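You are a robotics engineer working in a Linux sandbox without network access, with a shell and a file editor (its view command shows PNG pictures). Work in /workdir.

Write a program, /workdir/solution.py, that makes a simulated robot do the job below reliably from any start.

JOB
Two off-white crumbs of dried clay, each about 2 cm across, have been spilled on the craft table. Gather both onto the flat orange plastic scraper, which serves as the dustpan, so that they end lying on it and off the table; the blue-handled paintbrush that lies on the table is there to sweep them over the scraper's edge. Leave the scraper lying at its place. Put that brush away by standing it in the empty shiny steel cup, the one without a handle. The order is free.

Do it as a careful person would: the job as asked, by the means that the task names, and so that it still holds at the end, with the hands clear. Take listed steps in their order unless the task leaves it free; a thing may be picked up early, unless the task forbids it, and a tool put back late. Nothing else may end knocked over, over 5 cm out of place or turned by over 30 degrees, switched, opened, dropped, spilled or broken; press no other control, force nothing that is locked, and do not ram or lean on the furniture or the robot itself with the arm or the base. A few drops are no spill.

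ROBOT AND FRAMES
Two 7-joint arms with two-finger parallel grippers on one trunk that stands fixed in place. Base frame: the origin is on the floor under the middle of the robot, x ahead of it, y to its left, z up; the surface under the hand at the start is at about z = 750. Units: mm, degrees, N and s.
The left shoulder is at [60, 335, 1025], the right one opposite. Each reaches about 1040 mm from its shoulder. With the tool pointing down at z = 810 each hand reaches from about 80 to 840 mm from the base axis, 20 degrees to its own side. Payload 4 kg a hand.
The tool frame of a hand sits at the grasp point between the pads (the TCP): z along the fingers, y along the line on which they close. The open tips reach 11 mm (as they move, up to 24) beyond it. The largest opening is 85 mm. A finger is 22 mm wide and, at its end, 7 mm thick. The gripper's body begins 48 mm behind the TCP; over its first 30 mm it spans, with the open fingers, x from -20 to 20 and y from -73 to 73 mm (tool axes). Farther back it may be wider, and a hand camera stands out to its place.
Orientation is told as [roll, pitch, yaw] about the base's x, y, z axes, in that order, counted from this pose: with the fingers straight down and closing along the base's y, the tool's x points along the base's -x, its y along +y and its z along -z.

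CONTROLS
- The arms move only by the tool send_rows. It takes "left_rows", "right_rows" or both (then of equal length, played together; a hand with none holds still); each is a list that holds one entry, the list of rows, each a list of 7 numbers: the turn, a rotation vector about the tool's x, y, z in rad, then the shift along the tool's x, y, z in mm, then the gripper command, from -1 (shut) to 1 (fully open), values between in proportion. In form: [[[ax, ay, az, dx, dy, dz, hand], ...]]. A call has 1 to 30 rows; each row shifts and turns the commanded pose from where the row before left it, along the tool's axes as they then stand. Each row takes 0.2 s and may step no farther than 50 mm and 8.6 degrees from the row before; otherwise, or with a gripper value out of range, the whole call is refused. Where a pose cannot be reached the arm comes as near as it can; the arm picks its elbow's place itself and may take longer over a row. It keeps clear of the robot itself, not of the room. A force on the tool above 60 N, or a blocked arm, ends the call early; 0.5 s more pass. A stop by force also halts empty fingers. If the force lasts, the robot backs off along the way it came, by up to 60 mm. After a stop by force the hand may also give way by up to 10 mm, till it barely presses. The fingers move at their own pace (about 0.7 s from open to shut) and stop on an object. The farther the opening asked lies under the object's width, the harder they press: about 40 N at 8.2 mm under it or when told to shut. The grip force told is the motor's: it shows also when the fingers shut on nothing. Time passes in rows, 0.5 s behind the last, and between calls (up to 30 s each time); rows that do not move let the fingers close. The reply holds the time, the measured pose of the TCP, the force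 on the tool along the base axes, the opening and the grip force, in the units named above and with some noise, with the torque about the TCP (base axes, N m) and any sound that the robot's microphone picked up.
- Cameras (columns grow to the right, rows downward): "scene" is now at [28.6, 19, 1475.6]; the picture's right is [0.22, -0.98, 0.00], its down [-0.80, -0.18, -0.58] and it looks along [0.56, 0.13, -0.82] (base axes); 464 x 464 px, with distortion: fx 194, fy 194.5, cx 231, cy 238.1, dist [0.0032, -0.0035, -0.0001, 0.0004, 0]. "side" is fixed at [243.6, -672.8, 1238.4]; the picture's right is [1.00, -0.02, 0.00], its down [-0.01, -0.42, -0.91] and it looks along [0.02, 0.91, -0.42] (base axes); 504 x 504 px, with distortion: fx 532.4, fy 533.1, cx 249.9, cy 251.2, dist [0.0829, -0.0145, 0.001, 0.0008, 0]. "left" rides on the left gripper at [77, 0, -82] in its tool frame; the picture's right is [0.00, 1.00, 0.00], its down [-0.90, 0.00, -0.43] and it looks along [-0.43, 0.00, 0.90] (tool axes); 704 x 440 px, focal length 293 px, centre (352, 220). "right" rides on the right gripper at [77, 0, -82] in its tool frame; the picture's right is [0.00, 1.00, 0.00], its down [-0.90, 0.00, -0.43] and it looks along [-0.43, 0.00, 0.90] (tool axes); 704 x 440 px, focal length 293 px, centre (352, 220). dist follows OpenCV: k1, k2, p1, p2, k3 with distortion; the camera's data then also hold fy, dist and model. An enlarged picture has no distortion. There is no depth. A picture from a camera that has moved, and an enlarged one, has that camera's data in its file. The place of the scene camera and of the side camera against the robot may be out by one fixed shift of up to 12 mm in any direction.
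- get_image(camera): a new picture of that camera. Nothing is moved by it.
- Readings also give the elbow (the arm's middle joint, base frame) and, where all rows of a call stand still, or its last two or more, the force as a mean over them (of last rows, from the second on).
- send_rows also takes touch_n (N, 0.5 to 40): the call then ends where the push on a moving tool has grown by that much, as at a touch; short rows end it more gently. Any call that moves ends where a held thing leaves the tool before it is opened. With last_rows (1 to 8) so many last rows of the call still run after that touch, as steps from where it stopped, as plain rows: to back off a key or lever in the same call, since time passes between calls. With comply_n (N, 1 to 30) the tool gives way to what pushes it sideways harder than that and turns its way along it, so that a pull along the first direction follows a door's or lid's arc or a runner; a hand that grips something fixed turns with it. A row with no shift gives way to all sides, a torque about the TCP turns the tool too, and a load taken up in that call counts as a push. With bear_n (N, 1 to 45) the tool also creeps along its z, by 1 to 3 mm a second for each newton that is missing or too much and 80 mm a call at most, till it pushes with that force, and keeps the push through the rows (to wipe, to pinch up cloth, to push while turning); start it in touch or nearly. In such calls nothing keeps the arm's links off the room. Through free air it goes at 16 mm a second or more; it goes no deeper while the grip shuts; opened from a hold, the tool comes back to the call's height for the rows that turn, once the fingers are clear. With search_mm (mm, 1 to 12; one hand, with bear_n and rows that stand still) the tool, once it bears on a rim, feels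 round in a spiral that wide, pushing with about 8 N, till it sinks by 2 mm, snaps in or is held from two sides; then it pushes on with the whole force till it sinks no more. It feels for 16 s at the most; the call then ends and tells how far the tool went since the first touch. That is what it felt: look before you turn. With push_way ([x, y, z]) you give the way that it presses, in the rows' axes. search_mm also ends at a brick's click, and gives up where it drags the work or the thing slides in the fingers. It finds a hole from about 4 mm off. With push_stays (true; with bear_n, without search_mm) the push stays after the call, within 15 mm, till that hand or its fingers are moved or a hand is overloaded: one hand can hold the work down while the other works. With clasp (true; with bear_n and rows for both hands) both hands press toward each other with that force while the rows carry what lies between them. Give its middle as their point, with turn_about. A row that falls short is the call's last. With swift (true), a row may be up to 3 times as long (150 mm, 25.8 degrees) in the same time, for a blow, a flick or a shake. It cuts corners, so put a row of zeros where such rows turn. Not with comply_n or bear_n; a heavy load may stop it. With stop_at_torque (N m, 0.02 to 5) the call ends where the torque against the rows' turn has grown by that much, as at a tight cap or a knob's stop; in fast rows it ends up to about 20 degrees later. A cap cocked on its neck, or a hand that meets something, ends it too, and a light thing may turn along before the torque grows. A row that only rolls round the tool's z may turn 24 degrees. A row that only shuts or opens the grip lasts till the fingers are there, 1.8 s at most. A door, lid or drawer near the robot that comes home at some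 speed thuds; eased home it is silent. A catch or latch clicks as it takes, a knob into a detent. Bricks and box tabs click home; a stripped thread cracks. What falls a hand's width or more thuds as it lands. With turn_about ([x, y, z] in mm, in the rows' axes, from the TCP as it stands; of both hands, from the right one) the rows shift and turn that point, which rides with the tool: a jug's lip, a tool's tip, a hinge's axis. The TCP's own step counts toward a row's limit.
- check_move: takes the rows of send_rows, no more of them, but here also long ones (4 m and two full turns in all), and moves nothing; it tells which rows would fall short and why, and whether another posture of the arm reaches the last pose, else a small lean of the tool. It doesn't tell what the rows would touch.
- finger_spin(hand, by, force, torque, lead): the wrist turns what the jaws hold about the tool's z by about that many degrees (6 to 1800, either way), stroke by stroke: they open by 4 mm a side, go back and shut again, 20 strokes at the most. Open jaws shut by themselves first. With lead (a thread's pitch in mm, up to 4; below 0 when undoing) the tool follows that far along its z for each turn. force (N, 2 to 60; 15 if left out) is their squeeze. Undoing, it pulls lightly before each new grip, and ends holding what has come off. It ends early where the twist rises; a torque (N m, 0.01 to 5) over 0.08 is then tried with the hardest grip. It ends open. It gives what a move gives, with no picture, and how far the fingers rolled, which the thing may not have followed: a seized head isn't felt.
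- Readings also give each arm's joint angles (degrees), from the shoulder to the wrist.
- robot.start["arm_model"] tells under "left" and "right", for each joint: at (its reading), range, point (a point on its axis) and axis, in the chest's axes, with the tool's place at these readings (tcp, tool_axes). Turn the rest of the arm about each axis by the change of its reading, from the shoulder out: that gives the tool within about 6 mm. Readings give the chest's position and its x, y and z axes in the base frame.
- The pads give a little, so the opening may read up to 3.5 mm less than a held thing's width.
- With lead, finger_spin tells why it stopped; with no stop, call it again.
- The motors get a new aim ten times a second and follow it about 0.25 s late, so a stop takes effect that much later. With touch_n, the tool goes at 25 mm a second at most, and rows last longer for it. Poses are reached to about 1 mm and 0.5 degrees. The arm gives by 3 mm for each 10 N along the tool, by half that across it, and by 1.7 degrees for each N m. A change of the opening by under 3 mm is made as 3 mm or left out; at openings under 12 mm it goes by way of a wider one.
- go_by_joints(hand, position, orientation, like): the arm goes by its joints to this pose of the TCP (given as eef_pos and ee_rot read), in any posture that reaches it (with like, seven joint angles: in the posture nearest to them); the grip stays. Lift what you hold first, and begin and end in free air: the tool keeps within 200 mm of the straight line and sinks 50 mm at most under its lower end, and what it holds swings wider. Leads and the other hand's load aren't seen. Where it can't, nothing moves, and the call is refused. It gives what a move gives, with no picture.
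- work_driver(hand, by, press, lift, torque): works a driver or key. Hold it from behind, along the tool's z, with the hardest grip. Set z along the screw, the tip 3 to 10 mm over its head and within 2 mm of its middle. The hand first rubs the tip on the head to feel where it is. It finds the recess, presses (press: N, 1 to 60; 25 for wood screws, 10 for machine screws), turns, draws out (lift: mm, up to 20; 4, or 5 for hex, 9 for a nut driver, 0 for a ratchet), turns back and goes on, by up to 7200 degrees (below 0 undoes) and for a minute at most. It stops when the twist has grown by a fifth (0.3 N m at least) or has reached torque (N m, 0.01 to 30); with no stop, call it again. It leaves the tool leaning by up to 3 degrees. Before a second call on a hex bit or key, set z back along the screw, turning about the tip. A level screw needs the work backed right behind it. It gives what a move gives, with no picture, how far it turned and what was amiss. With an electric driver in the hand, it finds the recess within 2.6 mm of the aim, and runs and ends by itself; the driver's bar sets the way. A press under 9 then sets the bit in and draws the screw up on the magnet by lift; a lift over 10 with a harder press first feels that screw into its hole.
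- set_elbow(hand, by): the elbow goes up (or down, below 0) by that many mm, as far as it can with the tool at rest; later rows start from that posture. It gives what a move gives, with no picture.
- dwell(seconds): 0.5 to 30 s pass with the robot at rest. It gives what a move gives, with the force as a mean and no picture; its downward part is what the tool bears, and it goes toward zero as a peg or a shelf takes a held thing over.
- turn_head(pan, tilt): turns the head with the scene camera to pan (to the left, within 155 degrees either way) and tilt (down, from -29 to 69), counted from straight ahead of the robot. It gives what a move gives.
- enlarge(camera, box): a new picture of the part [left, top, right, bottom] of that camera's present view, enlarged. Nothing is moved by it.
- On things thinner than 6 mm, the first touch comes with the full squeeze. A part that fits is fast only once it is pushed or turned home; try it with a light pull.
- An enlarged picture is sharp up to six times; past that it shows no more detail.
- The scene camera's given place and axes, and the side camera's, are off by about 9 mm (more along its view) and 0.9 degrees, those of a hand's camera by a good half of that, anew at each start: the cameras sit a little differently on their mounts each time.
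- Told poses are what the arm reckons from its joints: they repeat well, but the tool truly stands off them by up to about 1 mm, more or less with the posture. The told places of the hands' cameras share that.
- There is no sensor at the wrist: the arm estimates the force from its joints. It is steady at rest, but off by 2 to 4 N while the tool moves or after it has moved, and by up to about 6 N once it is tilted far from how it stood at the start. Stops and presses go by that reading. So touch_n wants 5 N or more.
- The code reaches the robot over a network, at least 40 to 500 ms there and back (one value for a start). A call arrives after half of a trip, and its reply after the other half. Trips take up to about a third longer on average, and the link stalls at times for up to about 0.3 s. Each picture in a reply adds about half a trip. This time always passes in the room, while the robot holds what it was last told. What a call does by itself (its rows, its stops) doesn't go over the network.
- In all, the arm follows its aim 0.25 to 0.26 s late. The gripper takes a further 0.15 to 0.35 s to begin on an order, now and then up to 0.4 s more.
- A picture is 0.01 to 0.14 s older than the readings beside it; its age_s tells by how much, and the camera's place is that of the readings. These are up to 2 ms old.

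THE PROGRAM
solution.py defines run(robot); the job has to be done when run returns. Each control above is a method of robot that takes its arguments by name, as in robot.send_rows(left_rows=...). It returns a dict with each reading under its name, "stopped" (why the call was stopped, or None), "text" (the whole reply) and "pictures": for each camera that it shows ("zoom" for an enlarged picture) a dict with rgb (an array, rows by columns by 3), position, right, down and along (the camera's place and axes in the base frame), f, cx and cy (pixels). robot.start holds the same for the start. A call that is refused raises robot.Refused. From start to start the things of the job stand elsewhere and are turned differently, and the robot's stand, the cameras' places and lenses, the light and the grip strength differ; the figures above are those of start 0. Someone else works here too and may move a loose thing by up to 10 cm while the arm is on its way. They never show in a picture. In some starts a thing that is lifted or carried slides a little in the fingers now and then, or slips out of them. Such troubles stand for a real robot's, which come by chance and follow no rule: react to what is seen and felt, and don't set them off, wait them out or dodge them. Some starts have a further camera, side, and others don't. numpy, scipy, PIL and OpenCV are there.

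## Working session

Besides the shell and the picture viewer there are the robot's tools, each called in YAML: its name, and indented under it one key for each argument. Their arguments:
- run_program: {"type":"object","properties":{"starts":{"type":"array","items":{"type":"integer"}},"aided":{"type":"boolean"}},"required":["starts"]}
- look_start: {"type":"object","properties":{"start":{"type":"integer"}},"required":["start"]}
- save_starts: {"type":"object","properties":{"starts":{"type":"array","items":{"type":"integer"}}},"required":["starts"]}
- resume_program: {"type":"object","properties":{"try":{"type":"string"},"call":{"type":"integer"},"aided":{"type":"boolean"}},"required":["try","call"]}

Start 0 reads:
time_s: 0.0
left_eef_pos: [392.2, 240.0, 1143.5]
left_ee_rot: [0.0, 0.0, 0.1]
left_force: [0.0, 0.0, 0.0]
left_torque: [0.0, 0.0, 0.0]
left_width: 85.2
left_finger_force: 0.1
left_joint angles: [3.9, 4.6, -12.2, 84.0, 1.0, 91.6, 163.8]
left_elbow: [91.9, 333.2, 1444.2]
right_eef_pos: [432.8, -156.0, 1102.6]
right_ee_rot: [0.0, 0.0, 0.0]
right_force: [0.0, 0.0, 0.0]
right_torque: [0.0, 0.0, 0.0]
right_width: 85.2
right_finger_force: 0.1
right_joint angles: [-0.4, 16.5, -35.0, 79.7, 9.4, 86.6, 146.0]
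right_elbow: [176.1, -337.0, 1428.9]
chest position: [-0.1, -0.1, 1024.7]
chest axes: [[1.0, 0.0004, 0.0], [-0.0004, 1.0, 0.0], [0.0, 0.0, 1.0]]
head pan, tilt: [12.6, 54.7]
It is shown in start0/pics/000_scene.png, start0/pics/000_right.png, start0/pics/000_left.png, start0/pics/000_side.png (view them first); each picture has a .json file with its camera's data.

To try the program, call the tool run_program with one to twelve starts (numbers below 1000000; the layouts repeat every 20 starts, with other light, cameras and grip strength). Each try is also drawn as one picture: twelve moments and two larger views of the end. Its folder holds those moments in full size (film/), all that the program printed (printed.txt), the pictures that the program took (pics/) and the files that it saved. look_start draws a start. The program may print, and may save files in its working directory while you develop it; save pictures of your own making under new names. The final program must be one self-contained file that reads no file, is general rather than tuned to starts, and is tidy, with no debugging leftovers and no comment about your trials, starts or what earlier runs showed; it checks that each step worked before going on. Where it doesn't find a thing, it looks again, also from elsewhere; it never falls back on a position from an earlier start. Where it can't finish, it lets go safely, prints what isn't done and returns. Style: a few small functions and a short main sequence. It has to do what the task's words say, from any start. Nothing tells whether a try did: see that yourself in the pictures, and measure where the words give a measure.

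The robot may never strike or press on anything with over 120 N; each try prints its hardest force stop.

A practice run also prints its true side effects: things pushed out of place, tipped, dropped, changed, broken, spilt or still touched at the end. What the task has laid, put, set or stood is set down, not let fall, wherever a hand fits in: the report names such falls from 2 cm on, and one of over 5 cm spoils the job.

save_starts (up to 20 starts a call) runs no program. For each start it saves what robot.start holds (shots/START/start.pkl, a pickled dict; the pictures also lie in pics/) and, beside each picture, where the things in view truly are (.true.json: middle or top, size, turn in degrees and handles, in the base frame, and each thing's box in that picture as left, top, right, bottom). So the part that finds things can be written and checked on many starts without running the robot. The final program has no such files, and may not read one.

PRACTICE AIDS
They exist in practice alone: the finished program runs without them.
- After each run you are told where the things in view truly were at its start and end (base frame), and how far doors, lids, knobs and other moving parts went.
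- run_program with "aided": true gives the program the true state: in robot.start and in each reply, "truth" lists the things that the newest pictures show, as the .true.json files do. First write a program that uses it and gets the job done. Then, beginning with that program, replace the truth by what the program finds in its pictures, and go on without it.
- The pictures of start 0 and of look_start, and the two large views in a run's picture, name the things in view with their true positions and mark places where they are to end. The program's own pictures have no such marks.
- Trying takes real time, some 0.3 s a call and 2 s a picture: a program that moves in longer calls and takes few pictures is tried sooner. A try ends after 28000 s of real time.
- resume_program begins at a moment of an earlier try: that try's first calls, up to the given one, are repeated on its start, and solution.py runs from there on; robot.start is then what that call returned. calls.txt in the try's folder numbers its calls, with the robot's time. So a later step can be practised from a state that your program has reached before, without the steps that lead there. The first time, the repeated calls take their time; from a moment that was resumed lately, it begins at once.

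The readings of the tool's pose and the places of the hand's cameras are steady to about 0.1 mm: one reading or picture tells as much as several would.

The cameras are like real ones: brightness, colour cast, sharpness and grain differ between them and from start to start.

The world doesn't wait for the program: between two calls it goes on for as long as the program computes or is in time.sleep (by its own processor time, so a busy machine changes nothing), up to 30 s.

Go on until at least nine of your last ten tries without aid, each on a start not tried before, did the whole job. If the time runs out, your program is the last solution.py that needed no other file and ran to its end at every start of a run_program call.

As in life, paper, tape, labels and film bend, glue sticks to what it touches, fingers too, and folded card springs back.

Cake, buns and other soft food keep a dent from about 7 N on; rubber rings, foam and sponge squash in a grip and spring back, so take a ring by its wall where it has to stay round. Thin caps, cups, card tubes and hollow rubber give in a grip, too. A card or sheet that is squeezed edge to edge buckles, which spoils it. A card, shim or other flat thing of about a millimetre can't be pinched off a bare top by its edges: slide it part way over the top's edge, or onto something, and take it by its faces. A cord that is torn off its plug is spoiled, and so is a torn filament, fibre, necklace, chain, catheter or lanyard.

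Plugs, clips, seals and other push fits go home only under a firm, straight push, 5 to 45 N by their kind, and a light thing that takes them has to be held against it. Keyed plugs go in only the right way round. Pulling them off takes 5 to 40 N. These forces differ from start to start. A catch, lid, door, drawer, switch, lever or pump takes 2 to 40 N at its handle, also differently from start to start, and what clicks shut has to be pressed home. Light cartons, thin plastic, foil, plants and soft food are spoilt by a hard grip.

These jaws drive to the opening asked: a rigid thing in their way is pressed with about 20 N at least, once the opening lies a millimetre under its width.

```bash
cd /workdir; ls -laR . | head -60; cat start0/pics/*.json; nproc; free -g; python3 -c "import cv2, numpy, scipy; print(cv2.__version__, numpy.__version__, scipy.__version__)"
```

```text
.:
total 16
drwxr-xr-x  4 agent agent 4096 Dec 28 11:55 .
drwxr-xr-x 22 root  root  4096 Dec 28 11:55 ..
drwxr-xr-x  2 agent agent 4096 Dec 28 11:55 pics
drwxr-xr-x  3 agent agent 4096 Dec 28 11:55 start0

./pics:
total 8
drwxr-xr-x 2 agent agent 4096 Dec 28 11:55 .
drwxr-xr-x 4 agent agent 4096 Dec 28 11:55 ..

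./start0:
total 12
drwxr-xr-x 3 agent agent 4096 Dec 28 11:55 .
drwxr-xr-x 4 agent agent 4096 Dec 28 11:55 ..
drwxr-xr-x 2 agent agent 4096 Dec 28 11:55 pics

./start0/pics:
total 1500
drwxr-xr-x 2 agent agent   4096 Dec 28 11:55 .
drwxr-xr-x 3 agent agent   4096 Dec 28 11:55 ..
-rw-r--r-- 1 agent agent    194 Jan  1  1970 000_left.json
-rw-r--r-- 1 agent agent 493235 Jan  1  1970 000_left.png
-rw-r--r-- 1 agent agent    194 Jan  1  1970 000_right.json
-rw-r--r-- 1 agent agent 392291 Jan  1  1970 000_right.png
-rw-r--r-- 1 agent agent    273 Jan  1  1970 000_scene.json
-rw-r--r-- 1 agent agent 320216 Jan  1  1970 000_scene.png
-rw-r--r-- 1 agent agent    272 Jan  1  1970 000_side.json
-rw-r--r-- 1 agent agent 294997 Jan  1  1970 000_side.png
{"position": [314.3, 239.4, 1225.6], "right": [-0.0004, 1.0, 0.0011], "down": [0.9031, -0.0001, 0.4295], "along": [0.4295, 0.0012, -0.9031], "f": 293.4, "cx": 352.0, "cy": 220.0, "age_s": 0.106}{"position": [355.8, -155.4, 1185.3], "right": [0.0008, 1.0, 0.0009], "down": [0.9027, -0.0011, 0.4304], "along": [0.4304, 0.0005, -0.9027], "f": 293.4, "cx": 352.0, "cy": 220.0, "age_s": 0.117}{"position": [28.6, 19.0, 1475.6], "right": [0.2189, -0.9758, 0.0], "down": [-0.7961, -0.1786, -0.5782], "along": [0.5642, 0.1266, -0.8159], "f": 194.0, "cx": 231.0, "cy": 238.1, "fy": 194.5, "dist": [0.0032, -0.0035, -0.0001, 0.0004, 0], "model": "radial", "age_s": 0.105}{"position": [243.6, -672.8, 1238.4], "right": [0.9998, -0.0176, 0.0], "down": [-0.0074, -0.419, -0.9079], "along": [0.016, 0.9078, -0.4191], "f": 532.4, "cx": 249.9, "cy": 251.2, "fy": 533.1, "dist": [0.0829, -0.0145, 0.001, 0.0008, 0], "model": "radial", "age_s": 0.123}2
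               total        used        free      shared  buff/cache   available
Mem:               3           0           3           0           0           3
Swap:              0           0           0
4.12.0 2.3.5 1.16.1
```

View /workdir/start0/pics/000_scene.png

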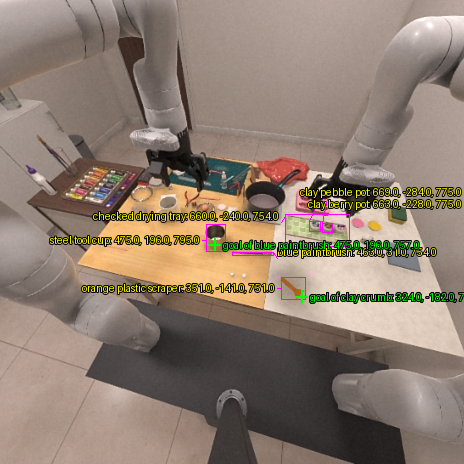

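View /workdir/start0/pics/000_right.png

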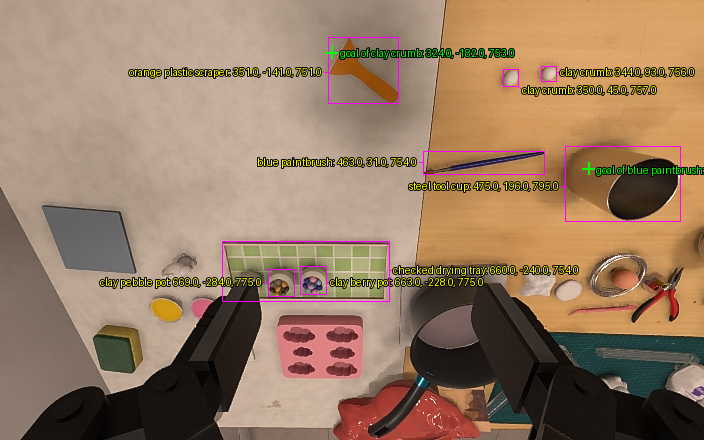

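View /workdir/start0/pics/000_left.png

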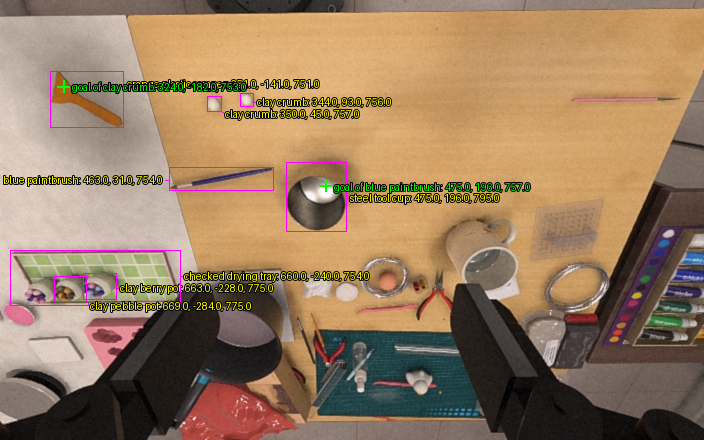

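View /workdir/start0/pics/000_side.png

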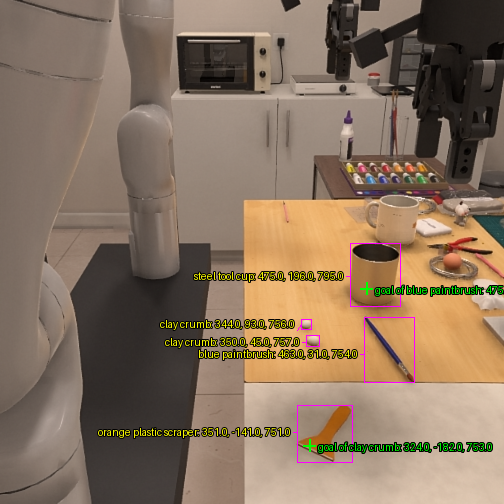

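save_starts:
  starts: [0,1,2,3,4,5,6,7,8,9,10,11,12,13,14,15,16,17,18,19]

```text
shots/0: start.pkl, pics/000_scene.true.json, pics/000_right.true.json, pics/000_left.true.json, pics/000_side.true.json
shots/1: start.pkl, pics/000_scene.true.json, pics/000_right.true.json, pics/000_left.true.json, pics/000_side.true.json
shots/2: start.pkl, pics/000_scene.true.json, pics/000_right.true.json, pics/000_left.true.json, pics/000_side.true.json
shots/3: start.pkl, pics/000_scene.true.json, pics/000_right.true.json, pics/000_left.true.json, pics/000_side.true.json
shots/4: start.pkl, pics/000_scene.true.json, pics/000_right.true.json, pics/000_left.true.json, pics/000_side.true.json
shots/5: start.pkl, pics/000_scene.true.json, pics/000_right.true.json, pics/000_left.true.json, pics/000_side.true.json
shots/6: start.pkl, pics/000_scene.true.json, pics/000_right.true.json, pics/000_left.true.json, pics/000_side.true.json
shots/7: start.pkl, pics/000_scene.true.json, pics/000_right.true.json, pics/000_left.true.json, pics/000_side.true.json
shots/8: start.pkl, pics/000_scene.true.json, pics/000_right.true.json, pics/000_left.true.json, pics/000_side.true.json
shots/9: start.pkl, pics/000_scene.true.json, pics/000_right.true.json, pics/000_left.true.json, pics/000_side.true.json
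shots/10: start.pkl, pics/000_scene.true.json, pics/000_right.true.json, pics/000_left.true.json, pics/000_side.true.json
shots/11: start.pkl, pics/000_scene.true.json, pics/000_right.true.json, pics/000_left.true.json, pics/000_side.true.json
shots/12: start.pkl, pics/000_scene.true.json, pics/000_right.true.json, pics/000_left.true.json, pics/000_side.true.json
shots/13: start.pkl, pics/000_scene.true.json, pics/000_right.true.json, pics/000_left.true.json, pics/000_side.true.json
shots/14: start.pkl, pics/000_scene.true.json, pics/000_right.true.json, pics/000_left.true.json, pics/000_side.true.json
shots/15: start.pkl, pics/000_scene.true.json, pics/000_right.true.json, pics/000_left.true.json, pics/000_side.true.json
shots/16: start.pkl, pics/000_scene.true.json, pics/000_right.true.json, pics/000_left.true.json, pics/000_side.true.json
shots/17: start.pkl, pics/000_scene.true.json, pics/000_right.true.json, pics/000_left.true.json, pics/000_side.true.json
shots/18: start.pkl, pics/000_scene.true.json, pics/000_right.true.json, pics/000_left.true.json, pics/000_side.true.json
shots/19: start.pkl, pics/000_scene.true.json, pics/000_right.true.json, pics/000_left.true.json, pics/000_side.true.json
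```

```bash
cd /workdir; ls -R shots/0 shots/5; cat shots/0/pics/000_left.true.json; echo; python3 -c "
import pickle
s=pickle.load(open('shots/0/start.pkl','rb'))
for k,v in s.items():
    if k=='pictures':
        for c,p in v.items(): print(c,{a:(b.shape if a=='rgb' else b) for a,b in p.items()})
    else: print(k,':',v)
"
```

```text
shots/0:
pics
start.pkl

shots/0/pics:
000_left.json
000_left.png
000_left.true.json
000_right.json
000_right.png
000_right.true.json
000_scene.json
000_scene.png
000_scene.true.json
000_side.json
000_side.png
000_side.true.json

shots/5:
pics
start.pkl

shots/5/pics:
000_left.json
000_left.png
000_left.true.json
000_right.json
000_right.png
000_right.true.json
000_scene.json
000_scene.png
000_scene.true.json
000_side.json
000_side.png
000_side.true.json
{"time_s": 0.0, "things": [{"name": "blue paintbrush", "centre": [463.0, 31.0, 754.0], "size": [175.0, 9.0, 8.0], "yaw": -80.0, "tilt": 1, "foot_top_z": [749.0, 759.0], "box": [169, 167, 273, 190]}, {"name": "clay crumb", "centre": [350.0, 45.0, 757.0], "size": [20.0, 19.0, 14.0], "yaw": -141.0, "tilt": 0, "foot_top_z": [750.0, 764.0], "box": [207, 96, 221, 111]}, {"name": "orange plastic scraper", "centre": [351.0, -141.0, 751.0], "size": [97.0, 48.0, 2.0], "yaw": 57.0, "tilt": 0, "foot_top_z": [750.0, 752.0], "box": [50, 71, 123, 127]}, {"name": "clay crumb", "centre": [344.0, 93.0, 756.0], "size": [17.0, 17.0, 12.0], "yaw": -99.0, "tilt": 1, "foot_top_z": [750.0, 762.0], "box": [240, 93, 253, 106]}, {"name": "steel tool cup", "centre": [475.0, 196.0, 795.0], "size": [82.0, 80.0, 90.0], "yaw": -116.0, "tilt": 0, "foot_top_z": [750.0, 840.0], "box": [286, 162, 346, 231]}, {"name": "clay berry pot", "centre": [663.0, -228.0, 775.0], "size": [44.0, 44.0, 44.0], "yaw": 170.0, "tilt": 0,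 "foot_top_z": [753.0, 797.0], "box": [83, 273, 116, 299]}, {"name": "checked drying tray", "centre": [660.0, -240.0, 754.0], "size": [280.0, 120.0, 9.0], "yaw": 90.0, "tilt": 0, "foot_top_z": [750.0, 759.0], "box": [10, 250, 180, 305]}, {"name": "clay pebble pot", "centre": [669.0, -284.0, 775.0], "size": [44.0, 44.0, 43.0], "yaw": 130.0, "tilt": 0, "foot_top_z": [753.0, 796.0], "box": [54, 276, 86, 301]}]}
stopped : None
text : time_s: 0.0
left_eef_pos: [392.2, 240.0, 1143.5]
left_ee_rot: [0.0, 0.0, 0.1]
left_force: [0.0, 0.0, 0.0]
left_torque: [0.0, 0.0, 0.0]
left_width: 85.2
left_finger_force: 0.1
left_joint angles: [3.9, 4.6, -12.2, 84.0, 1.0, 91.6, 163.8]
left_elbow: [91.9, 333.2, 1444.2]
right_eef_pos: [432.8, -156.0, 1102.6]
right_ee_rot: [0.0, 0.0, 0.0]
right_force: [0.0, 0.0, 0.0]
right_torque: [0.0, 0.0, 0.0]
right_width: 85.2
right_finger_force: 0.1
right_joint angles: [-0.4, 16.5, -35.0, 79.7, 9.4, 86.6, 146.0]
right_elbow: [176.1, -337.0, 1428.9]
chest position: [-0.1, -0.1, 1024.7]
chest axes: [[1.0, 0.0004, 0.0], [-0.0004, 1.0, 0.0], [0.0, 0.0, 1.0]]
head pan, tilt: [12.6, 54.7]
time_s : 0.0
left_eef_pos : [392.2, 240.0, 1143.5]
left_ee_rot : [0.0, 0.0, 0.1]
left_force : [0.0, 0.0, 0.0]
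left_torque : [0.0, 0.0, 0.0]
left_width : 85.2
left_finger_force : 0.1
left_joint angles : [3.9, 4.6, -12.2, 84.0, 1.0, 91.6, 163.8]
left_elbow : [91.9, 333.2, 1444.2]
right_eef_pos : [432.8, -156.0, 1102.6]
right_ee_rot : [0.0, 0.0, 0.0]
right_force : [0.0, 0.0, 0.0]
right_torque : [0.0, 0.0, 0.0]
right_width : 85.2
right_finger_force : 0.1
right_joint angles : [-0.4, 16.5, -35.0, 79.7, 9.4, 86.6, 146.0]
right_elbow : [176.1, -337.0, 1428.9]
chest position : [-0.1, -0.1, 1024.7]
chest axes : [[1.0, 0.0004, 0.0], [-0.0004, 1.0, 0.0], [0.0, 0.0, 1.0]]
head pan, tilt : [12.6, 54.7]
scene {'position': array([  28.6,   19. , 1475.6]), 'right': array([ 0.2189, -0.9758,  0.    ]), 'down': array([-0.7961, -0.1786, -0.5782]), 'along': array([ 0.5642,  0.1266, -0.8159]), 'f': 194.0, 'cx': 231.0, 'cy': 238.1, 'fy': 194.5, 'dist': array([ 0.0032, -0.0035, -0.0001,  0.0004,  0.    ]), 'model': 'radial', 'age_s': 0.105, 'rgb': (464, 464, 3)}
right {'position': array([ 355.8, -155.4, 1185.3]), 'right': array([8.e-04, 1.e+00, 9.e-04]), 'down': array([ 0.9027, -0.0011,  0.4304]), 'along': array([ 4.304e-01,  5.000e-04, -9.027e-01]), 'f': 293.4, 'cx': 352.0, 'cy': 220.0, 'age_s': 0.117, 'rgb': (440, 704, 3)}
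left {'position': array([ 314.3,  239.4, 1225.6]), 'right': array([-4.0e-04,  1.0e+00,  1.1e-03]), 'down': array([ 9.031e-01, -1.000e-04,  4.295e-01]), 'along': array([ 0.4295,  0.0012, -0.9031]), 'f': 293.4, 'cx': 352.0, 'cy': 220.0, 'age_s': 0.106, 'rgb': (440, 704, 3)}
side {'position': array([ 243.6, -672.8, 1238.4]), 'right': array([ 0.9998, -0.0176,  0.    ]), 'down': array([-0.0074, -0.419 , -0.9079]), 'along': array([ 0.016 ,  0.9078, -0.4191]), 'f': 532.4, 'cx': 249.9, 'cy': 251.2, 'fy': 533.1, 'dist': array([ 0.0829, -0.0145,  0.001 ,  0.0008,  0.    ]), 'model': 'radial', 'age_s': 0.123, 'rgb': (504, 504, 3)}
arm_model : {'left': {'at': [3.92, 4.56, -12.25, 83.97, 0.99, 91.59, 163.83], 'range': [[-175.0, 175.0], [-126.0, 126.0], [-175.0, 175.0], [2.0, 145.0], [-175.0, 175.0], [-117.0, 117.0], [-175.0, 175.0]], 'point': [[60.0, 330.0, -128.4], [60.4, 335.4, 0.0], [77.5, 340.6, 209.7], [92.4, 333.3, 419.5], [290.8, 269.4, 425.4], [392.5, 239.9, 428.3], [392.4, 239.8, 260.8]], 'axis': [[0.0, 0.0, -1.0], [0.0684, 0.9977, 0.0], [0.0794, -0.0054, 0.9968], [0.2778, 0.9605, -0.0169], [0.9604, -0.2773, 0.0274], [0.2774, 0.9608, 0.0004], [-0.0002, 0.0004, -1.0]], 'slides': [False, False, False, False, False, False, False], 'tcp': [392.4, 239.8, 118.8], 'tool_axes': [[-1.0, -0.0012, 0.0002], [-0.0012, 1.0, 0.0004], [-0.0002, 0.0004, -1.0]]}, 'right': {'at': [-0.38, 16.53, -34.98, 79.71, 9.42, 86.64, 145.98], 'range': [[-175.0, 175.0], [-126.0, 126.0], [-175.0, 175.0], [2.0, 145.0], [-175.0, 175.0], [-117.0, 117.0], [-175.0, 175.0]], 'point': [[60.0, -330.0, -128.4], [60.0, -335.4, 0.0], [119.8, -342.1, 201.7], [176.1, -337.3, 404.4], [345.1, -215.6, 393.4], [432.7, -156.3, 387.2], [432.7, -156.1, 219.8]], 'axis': [[0.0, 0.0, 1.0], [0.0066, 1.0, 0.0], [-0.2845, 0.0019, -0.9587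], [-0.5442, 0.8229, 0.1631], [-0.8274, -0.5587, 0.058], [-0.5596, 0.8287, -0.0002], [-0.0006, -0.0001, 1.0]], 'slides': [False, False, False, False, False, False, False], 'tcp': [432.8, -156.1, 77.7], 'tool_axes': [[-1.0, -0.0001, -0.0006], [-0.0001, 1.0, 0.0001], [0.0006, 0.0001, -1.0]]}}
```

```bash
cd /workdir; mkdir -p dev; cat > dev/summ.py <<'E'
import json,glob,pickle,sys
import numpy as np
for s in map(int,sys.argv[1:]):
    st=pickle.load(open(f'shots/{s}/start.pkl','rb'))
    th={}
    for f in glob.glob(f'shots/{s}/pics/*.true.json'):
        for t in json.load(open(f))['things']:
            th[(t['name'],tuple(t['centre']))]=t
    print('==',s,list(st['pictures']),'L',st['left_eef_pos'],st['left_ee_rot'],'R',st['right_eef_pos'],st['right_ee_rot'],st['head pan, tilt'])
    for k in sorted(th):
        t=th[k]
        if 'pot' in t['name'] or 'tray' in t['name']: continue
        print('   ',t['name'],t['centre'],t['size'],t['yaw'],t['tilt'],t['foot_top_z'])
E
python3 dev/summ.py $(seq 0 19)
cat > dev/mont.py <<'E'
import sys,cv2,numpy as np
out=sys.argv[1]; cols=int(sys.argv[2]); sc=float(sys.argv[3])
ims=[]
for f in sys.argv[4:]:
    im=cv2.imread(f)
    if im is None: continue
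    im=cv2.resize(im,None,fx=sc,fy=sc,interpolation=cv2.INTER_AREA if sc<1 else cv2.INTER_CUBIC)
    cv2.putText(im,f[-34:],(3,12),0,0.4,(0,255,255),1)
    ims.append(im)
h=max(i.shape[0] for i in ims); w=max(i.shape[1] for i in ims)
rows=(len(ims)+cols-1)//cols
M=np.zeros((rows*h,cols*w,3),np.uint8)
for k,i in enumerate(ims):
    M[k//cols*h:k//cols*h+i.shape[0],k%cols*w:k%cols*w+i.shape[1]]=i
cv2.imwrite(out,M)
E
python3 dev/mont.py dev/m1.png 3 0.9 $(for s in 1 2 3 4 5 6 7 8 9; do echo shots/$s/pics/000_left.png; done)
python3 dev/mont.py dev/m2.png 3 0.9 $(for s in 1 2 3 4 5 6 7 8 9; do echo shots/$s/pics/000_right.png; done)
```

```text
== 0 ['scene', 'right', 'left', 'side'] L [392.2, 240.0, 1143.5] [0.0, 0.0, 0.1] R [432.8, -156.0, 1102.6] [0.0, 0.0, 0.0] [12.6, 54.7]
    blue paintbrush [463.0, 31.0, 754.0] [175.0, 9.0, 8.0] -80.0 1 [749.0, 759.0]
    clay crumb [344.0, 93.0, 756.0] [17.0, 17.0, 12.0] -99.0 1 [750.0, 762.0]
    clay crumb [350.0, 45.0, 757.0] [20.0, 19.0, 14.0] -141.0 0 [750.0, 764.0]
    orange plastic scraper [351.0, -141.0, 751.0] [97.0, 48.0, 2.0] 57.0 0 [750.0, 752.0]
    steel tool cup [475.0, 196.0, 795.0] [82.0, 80.0, 90.0] -116.0 0 [750.0, 840.0]
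== 1 ['scene', 'right', 'left', 'side'] L [355.5, 121.4, 1150.7] [0.0, 0.0, -0.1] R [420.1, -188.0, 1077.8] [0.0, 0.0, 0.0] [11.9, 58.3]
    blue paintbrush [482.0, -93.0, 754.0] [175.0, 9.0, 8.0] 81.0 1 [749.0, 759.0]
    clay crumb [327.0, 33.0, 757.0] [20.0, 19.0, 14.0] -106.0 0 [750.0, 764.0]
    clay crumb [376.0, -63.0, 756.0] [17.0, 17.0, 12.0] 173.0 1 [750.0, 762.0]
    orange plastic scraper [318.0, -196.0, 751.0] [97.0, 48.0, 2.0] 87.0 0 [750.0, 752.0]
    steel tool cup [509.0, 185.0, 795.0] [82.0, 80.0, 90.0] 128.0 0 [750.0, 840.0]
== 2 ['scene', 'right', 'left', 'side'] L [386.9, 248.3, 1125.9] [0.0, 0.0, 0.0] R [438.5, -138.0, 1097.2] [0.0, 0.0, 0.1] [2.0, 52.0]
    blue paintbrush [576.0, 43.0, 754.0] [175.0, 9.0, 8.0] 101.0 1 [749.0, 759.0]
    clay crumb [309.0, 91.0, 757.0] [20.0, 19.0, 14.0] 108.0 0 [750.0, 764.0]
    clay crumb [351.0, 143.0, 756.0] [17.0, 17.0, 12.0] -150.0 1 [750.0, 762.0]
    orange plastic scraper [380.0, -281.0, 751.0] [97.0, 48.0, 2.0] -41.0 0 [750.0, 752.0]
    patterned mug [570.0, 464.0, 797.0] [119.0, 83.0, 95.0] 150.0 0 [750.0, 845.0]
    steel tool cup [505.0, 199.0, 795.0] [82.0, 80.0, 90.0] -3.0 0 [750.0, 840.0]
== 3 ['scene', 'right', 'left', 'side'] L [422.6, 179.8, 1136.9] [0.0, 0.1, 0.0] R [431.6, -157.7, 1074.1] [0.0, 0.0, 0.1] [-15.6, 62.9]
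    black saucepan [755.0, -121.0, 817.0] [351.0, 185.0, 111.0] -36.0 0 [761.0, 872.0]
    blue paintbrush [361.0, 157.0, 754.0] [175.0, 9.0, 8.0] 102.0 1 [749.0, 759.0]
    clay crumb [402.0, -7.0, 757.0] [20.0, 19.0, 14.0] -130.0 0 [750.0, 764.0]
    clay crumb [523.0, -52.0, 756.0] [17.0, 17.0, 12.0] 60.0 1 [750.0, 762.0]Traceback (most recent call last):
  File "/workdir/dev/summ.py", line 13, in <module>
    print('   ',t['name'],t['centre'],t['size'],t['yaw'],t['tilt'],t['foot_top_z'])
                                      ~^^^^^^^^
KeyError: 'size'
```

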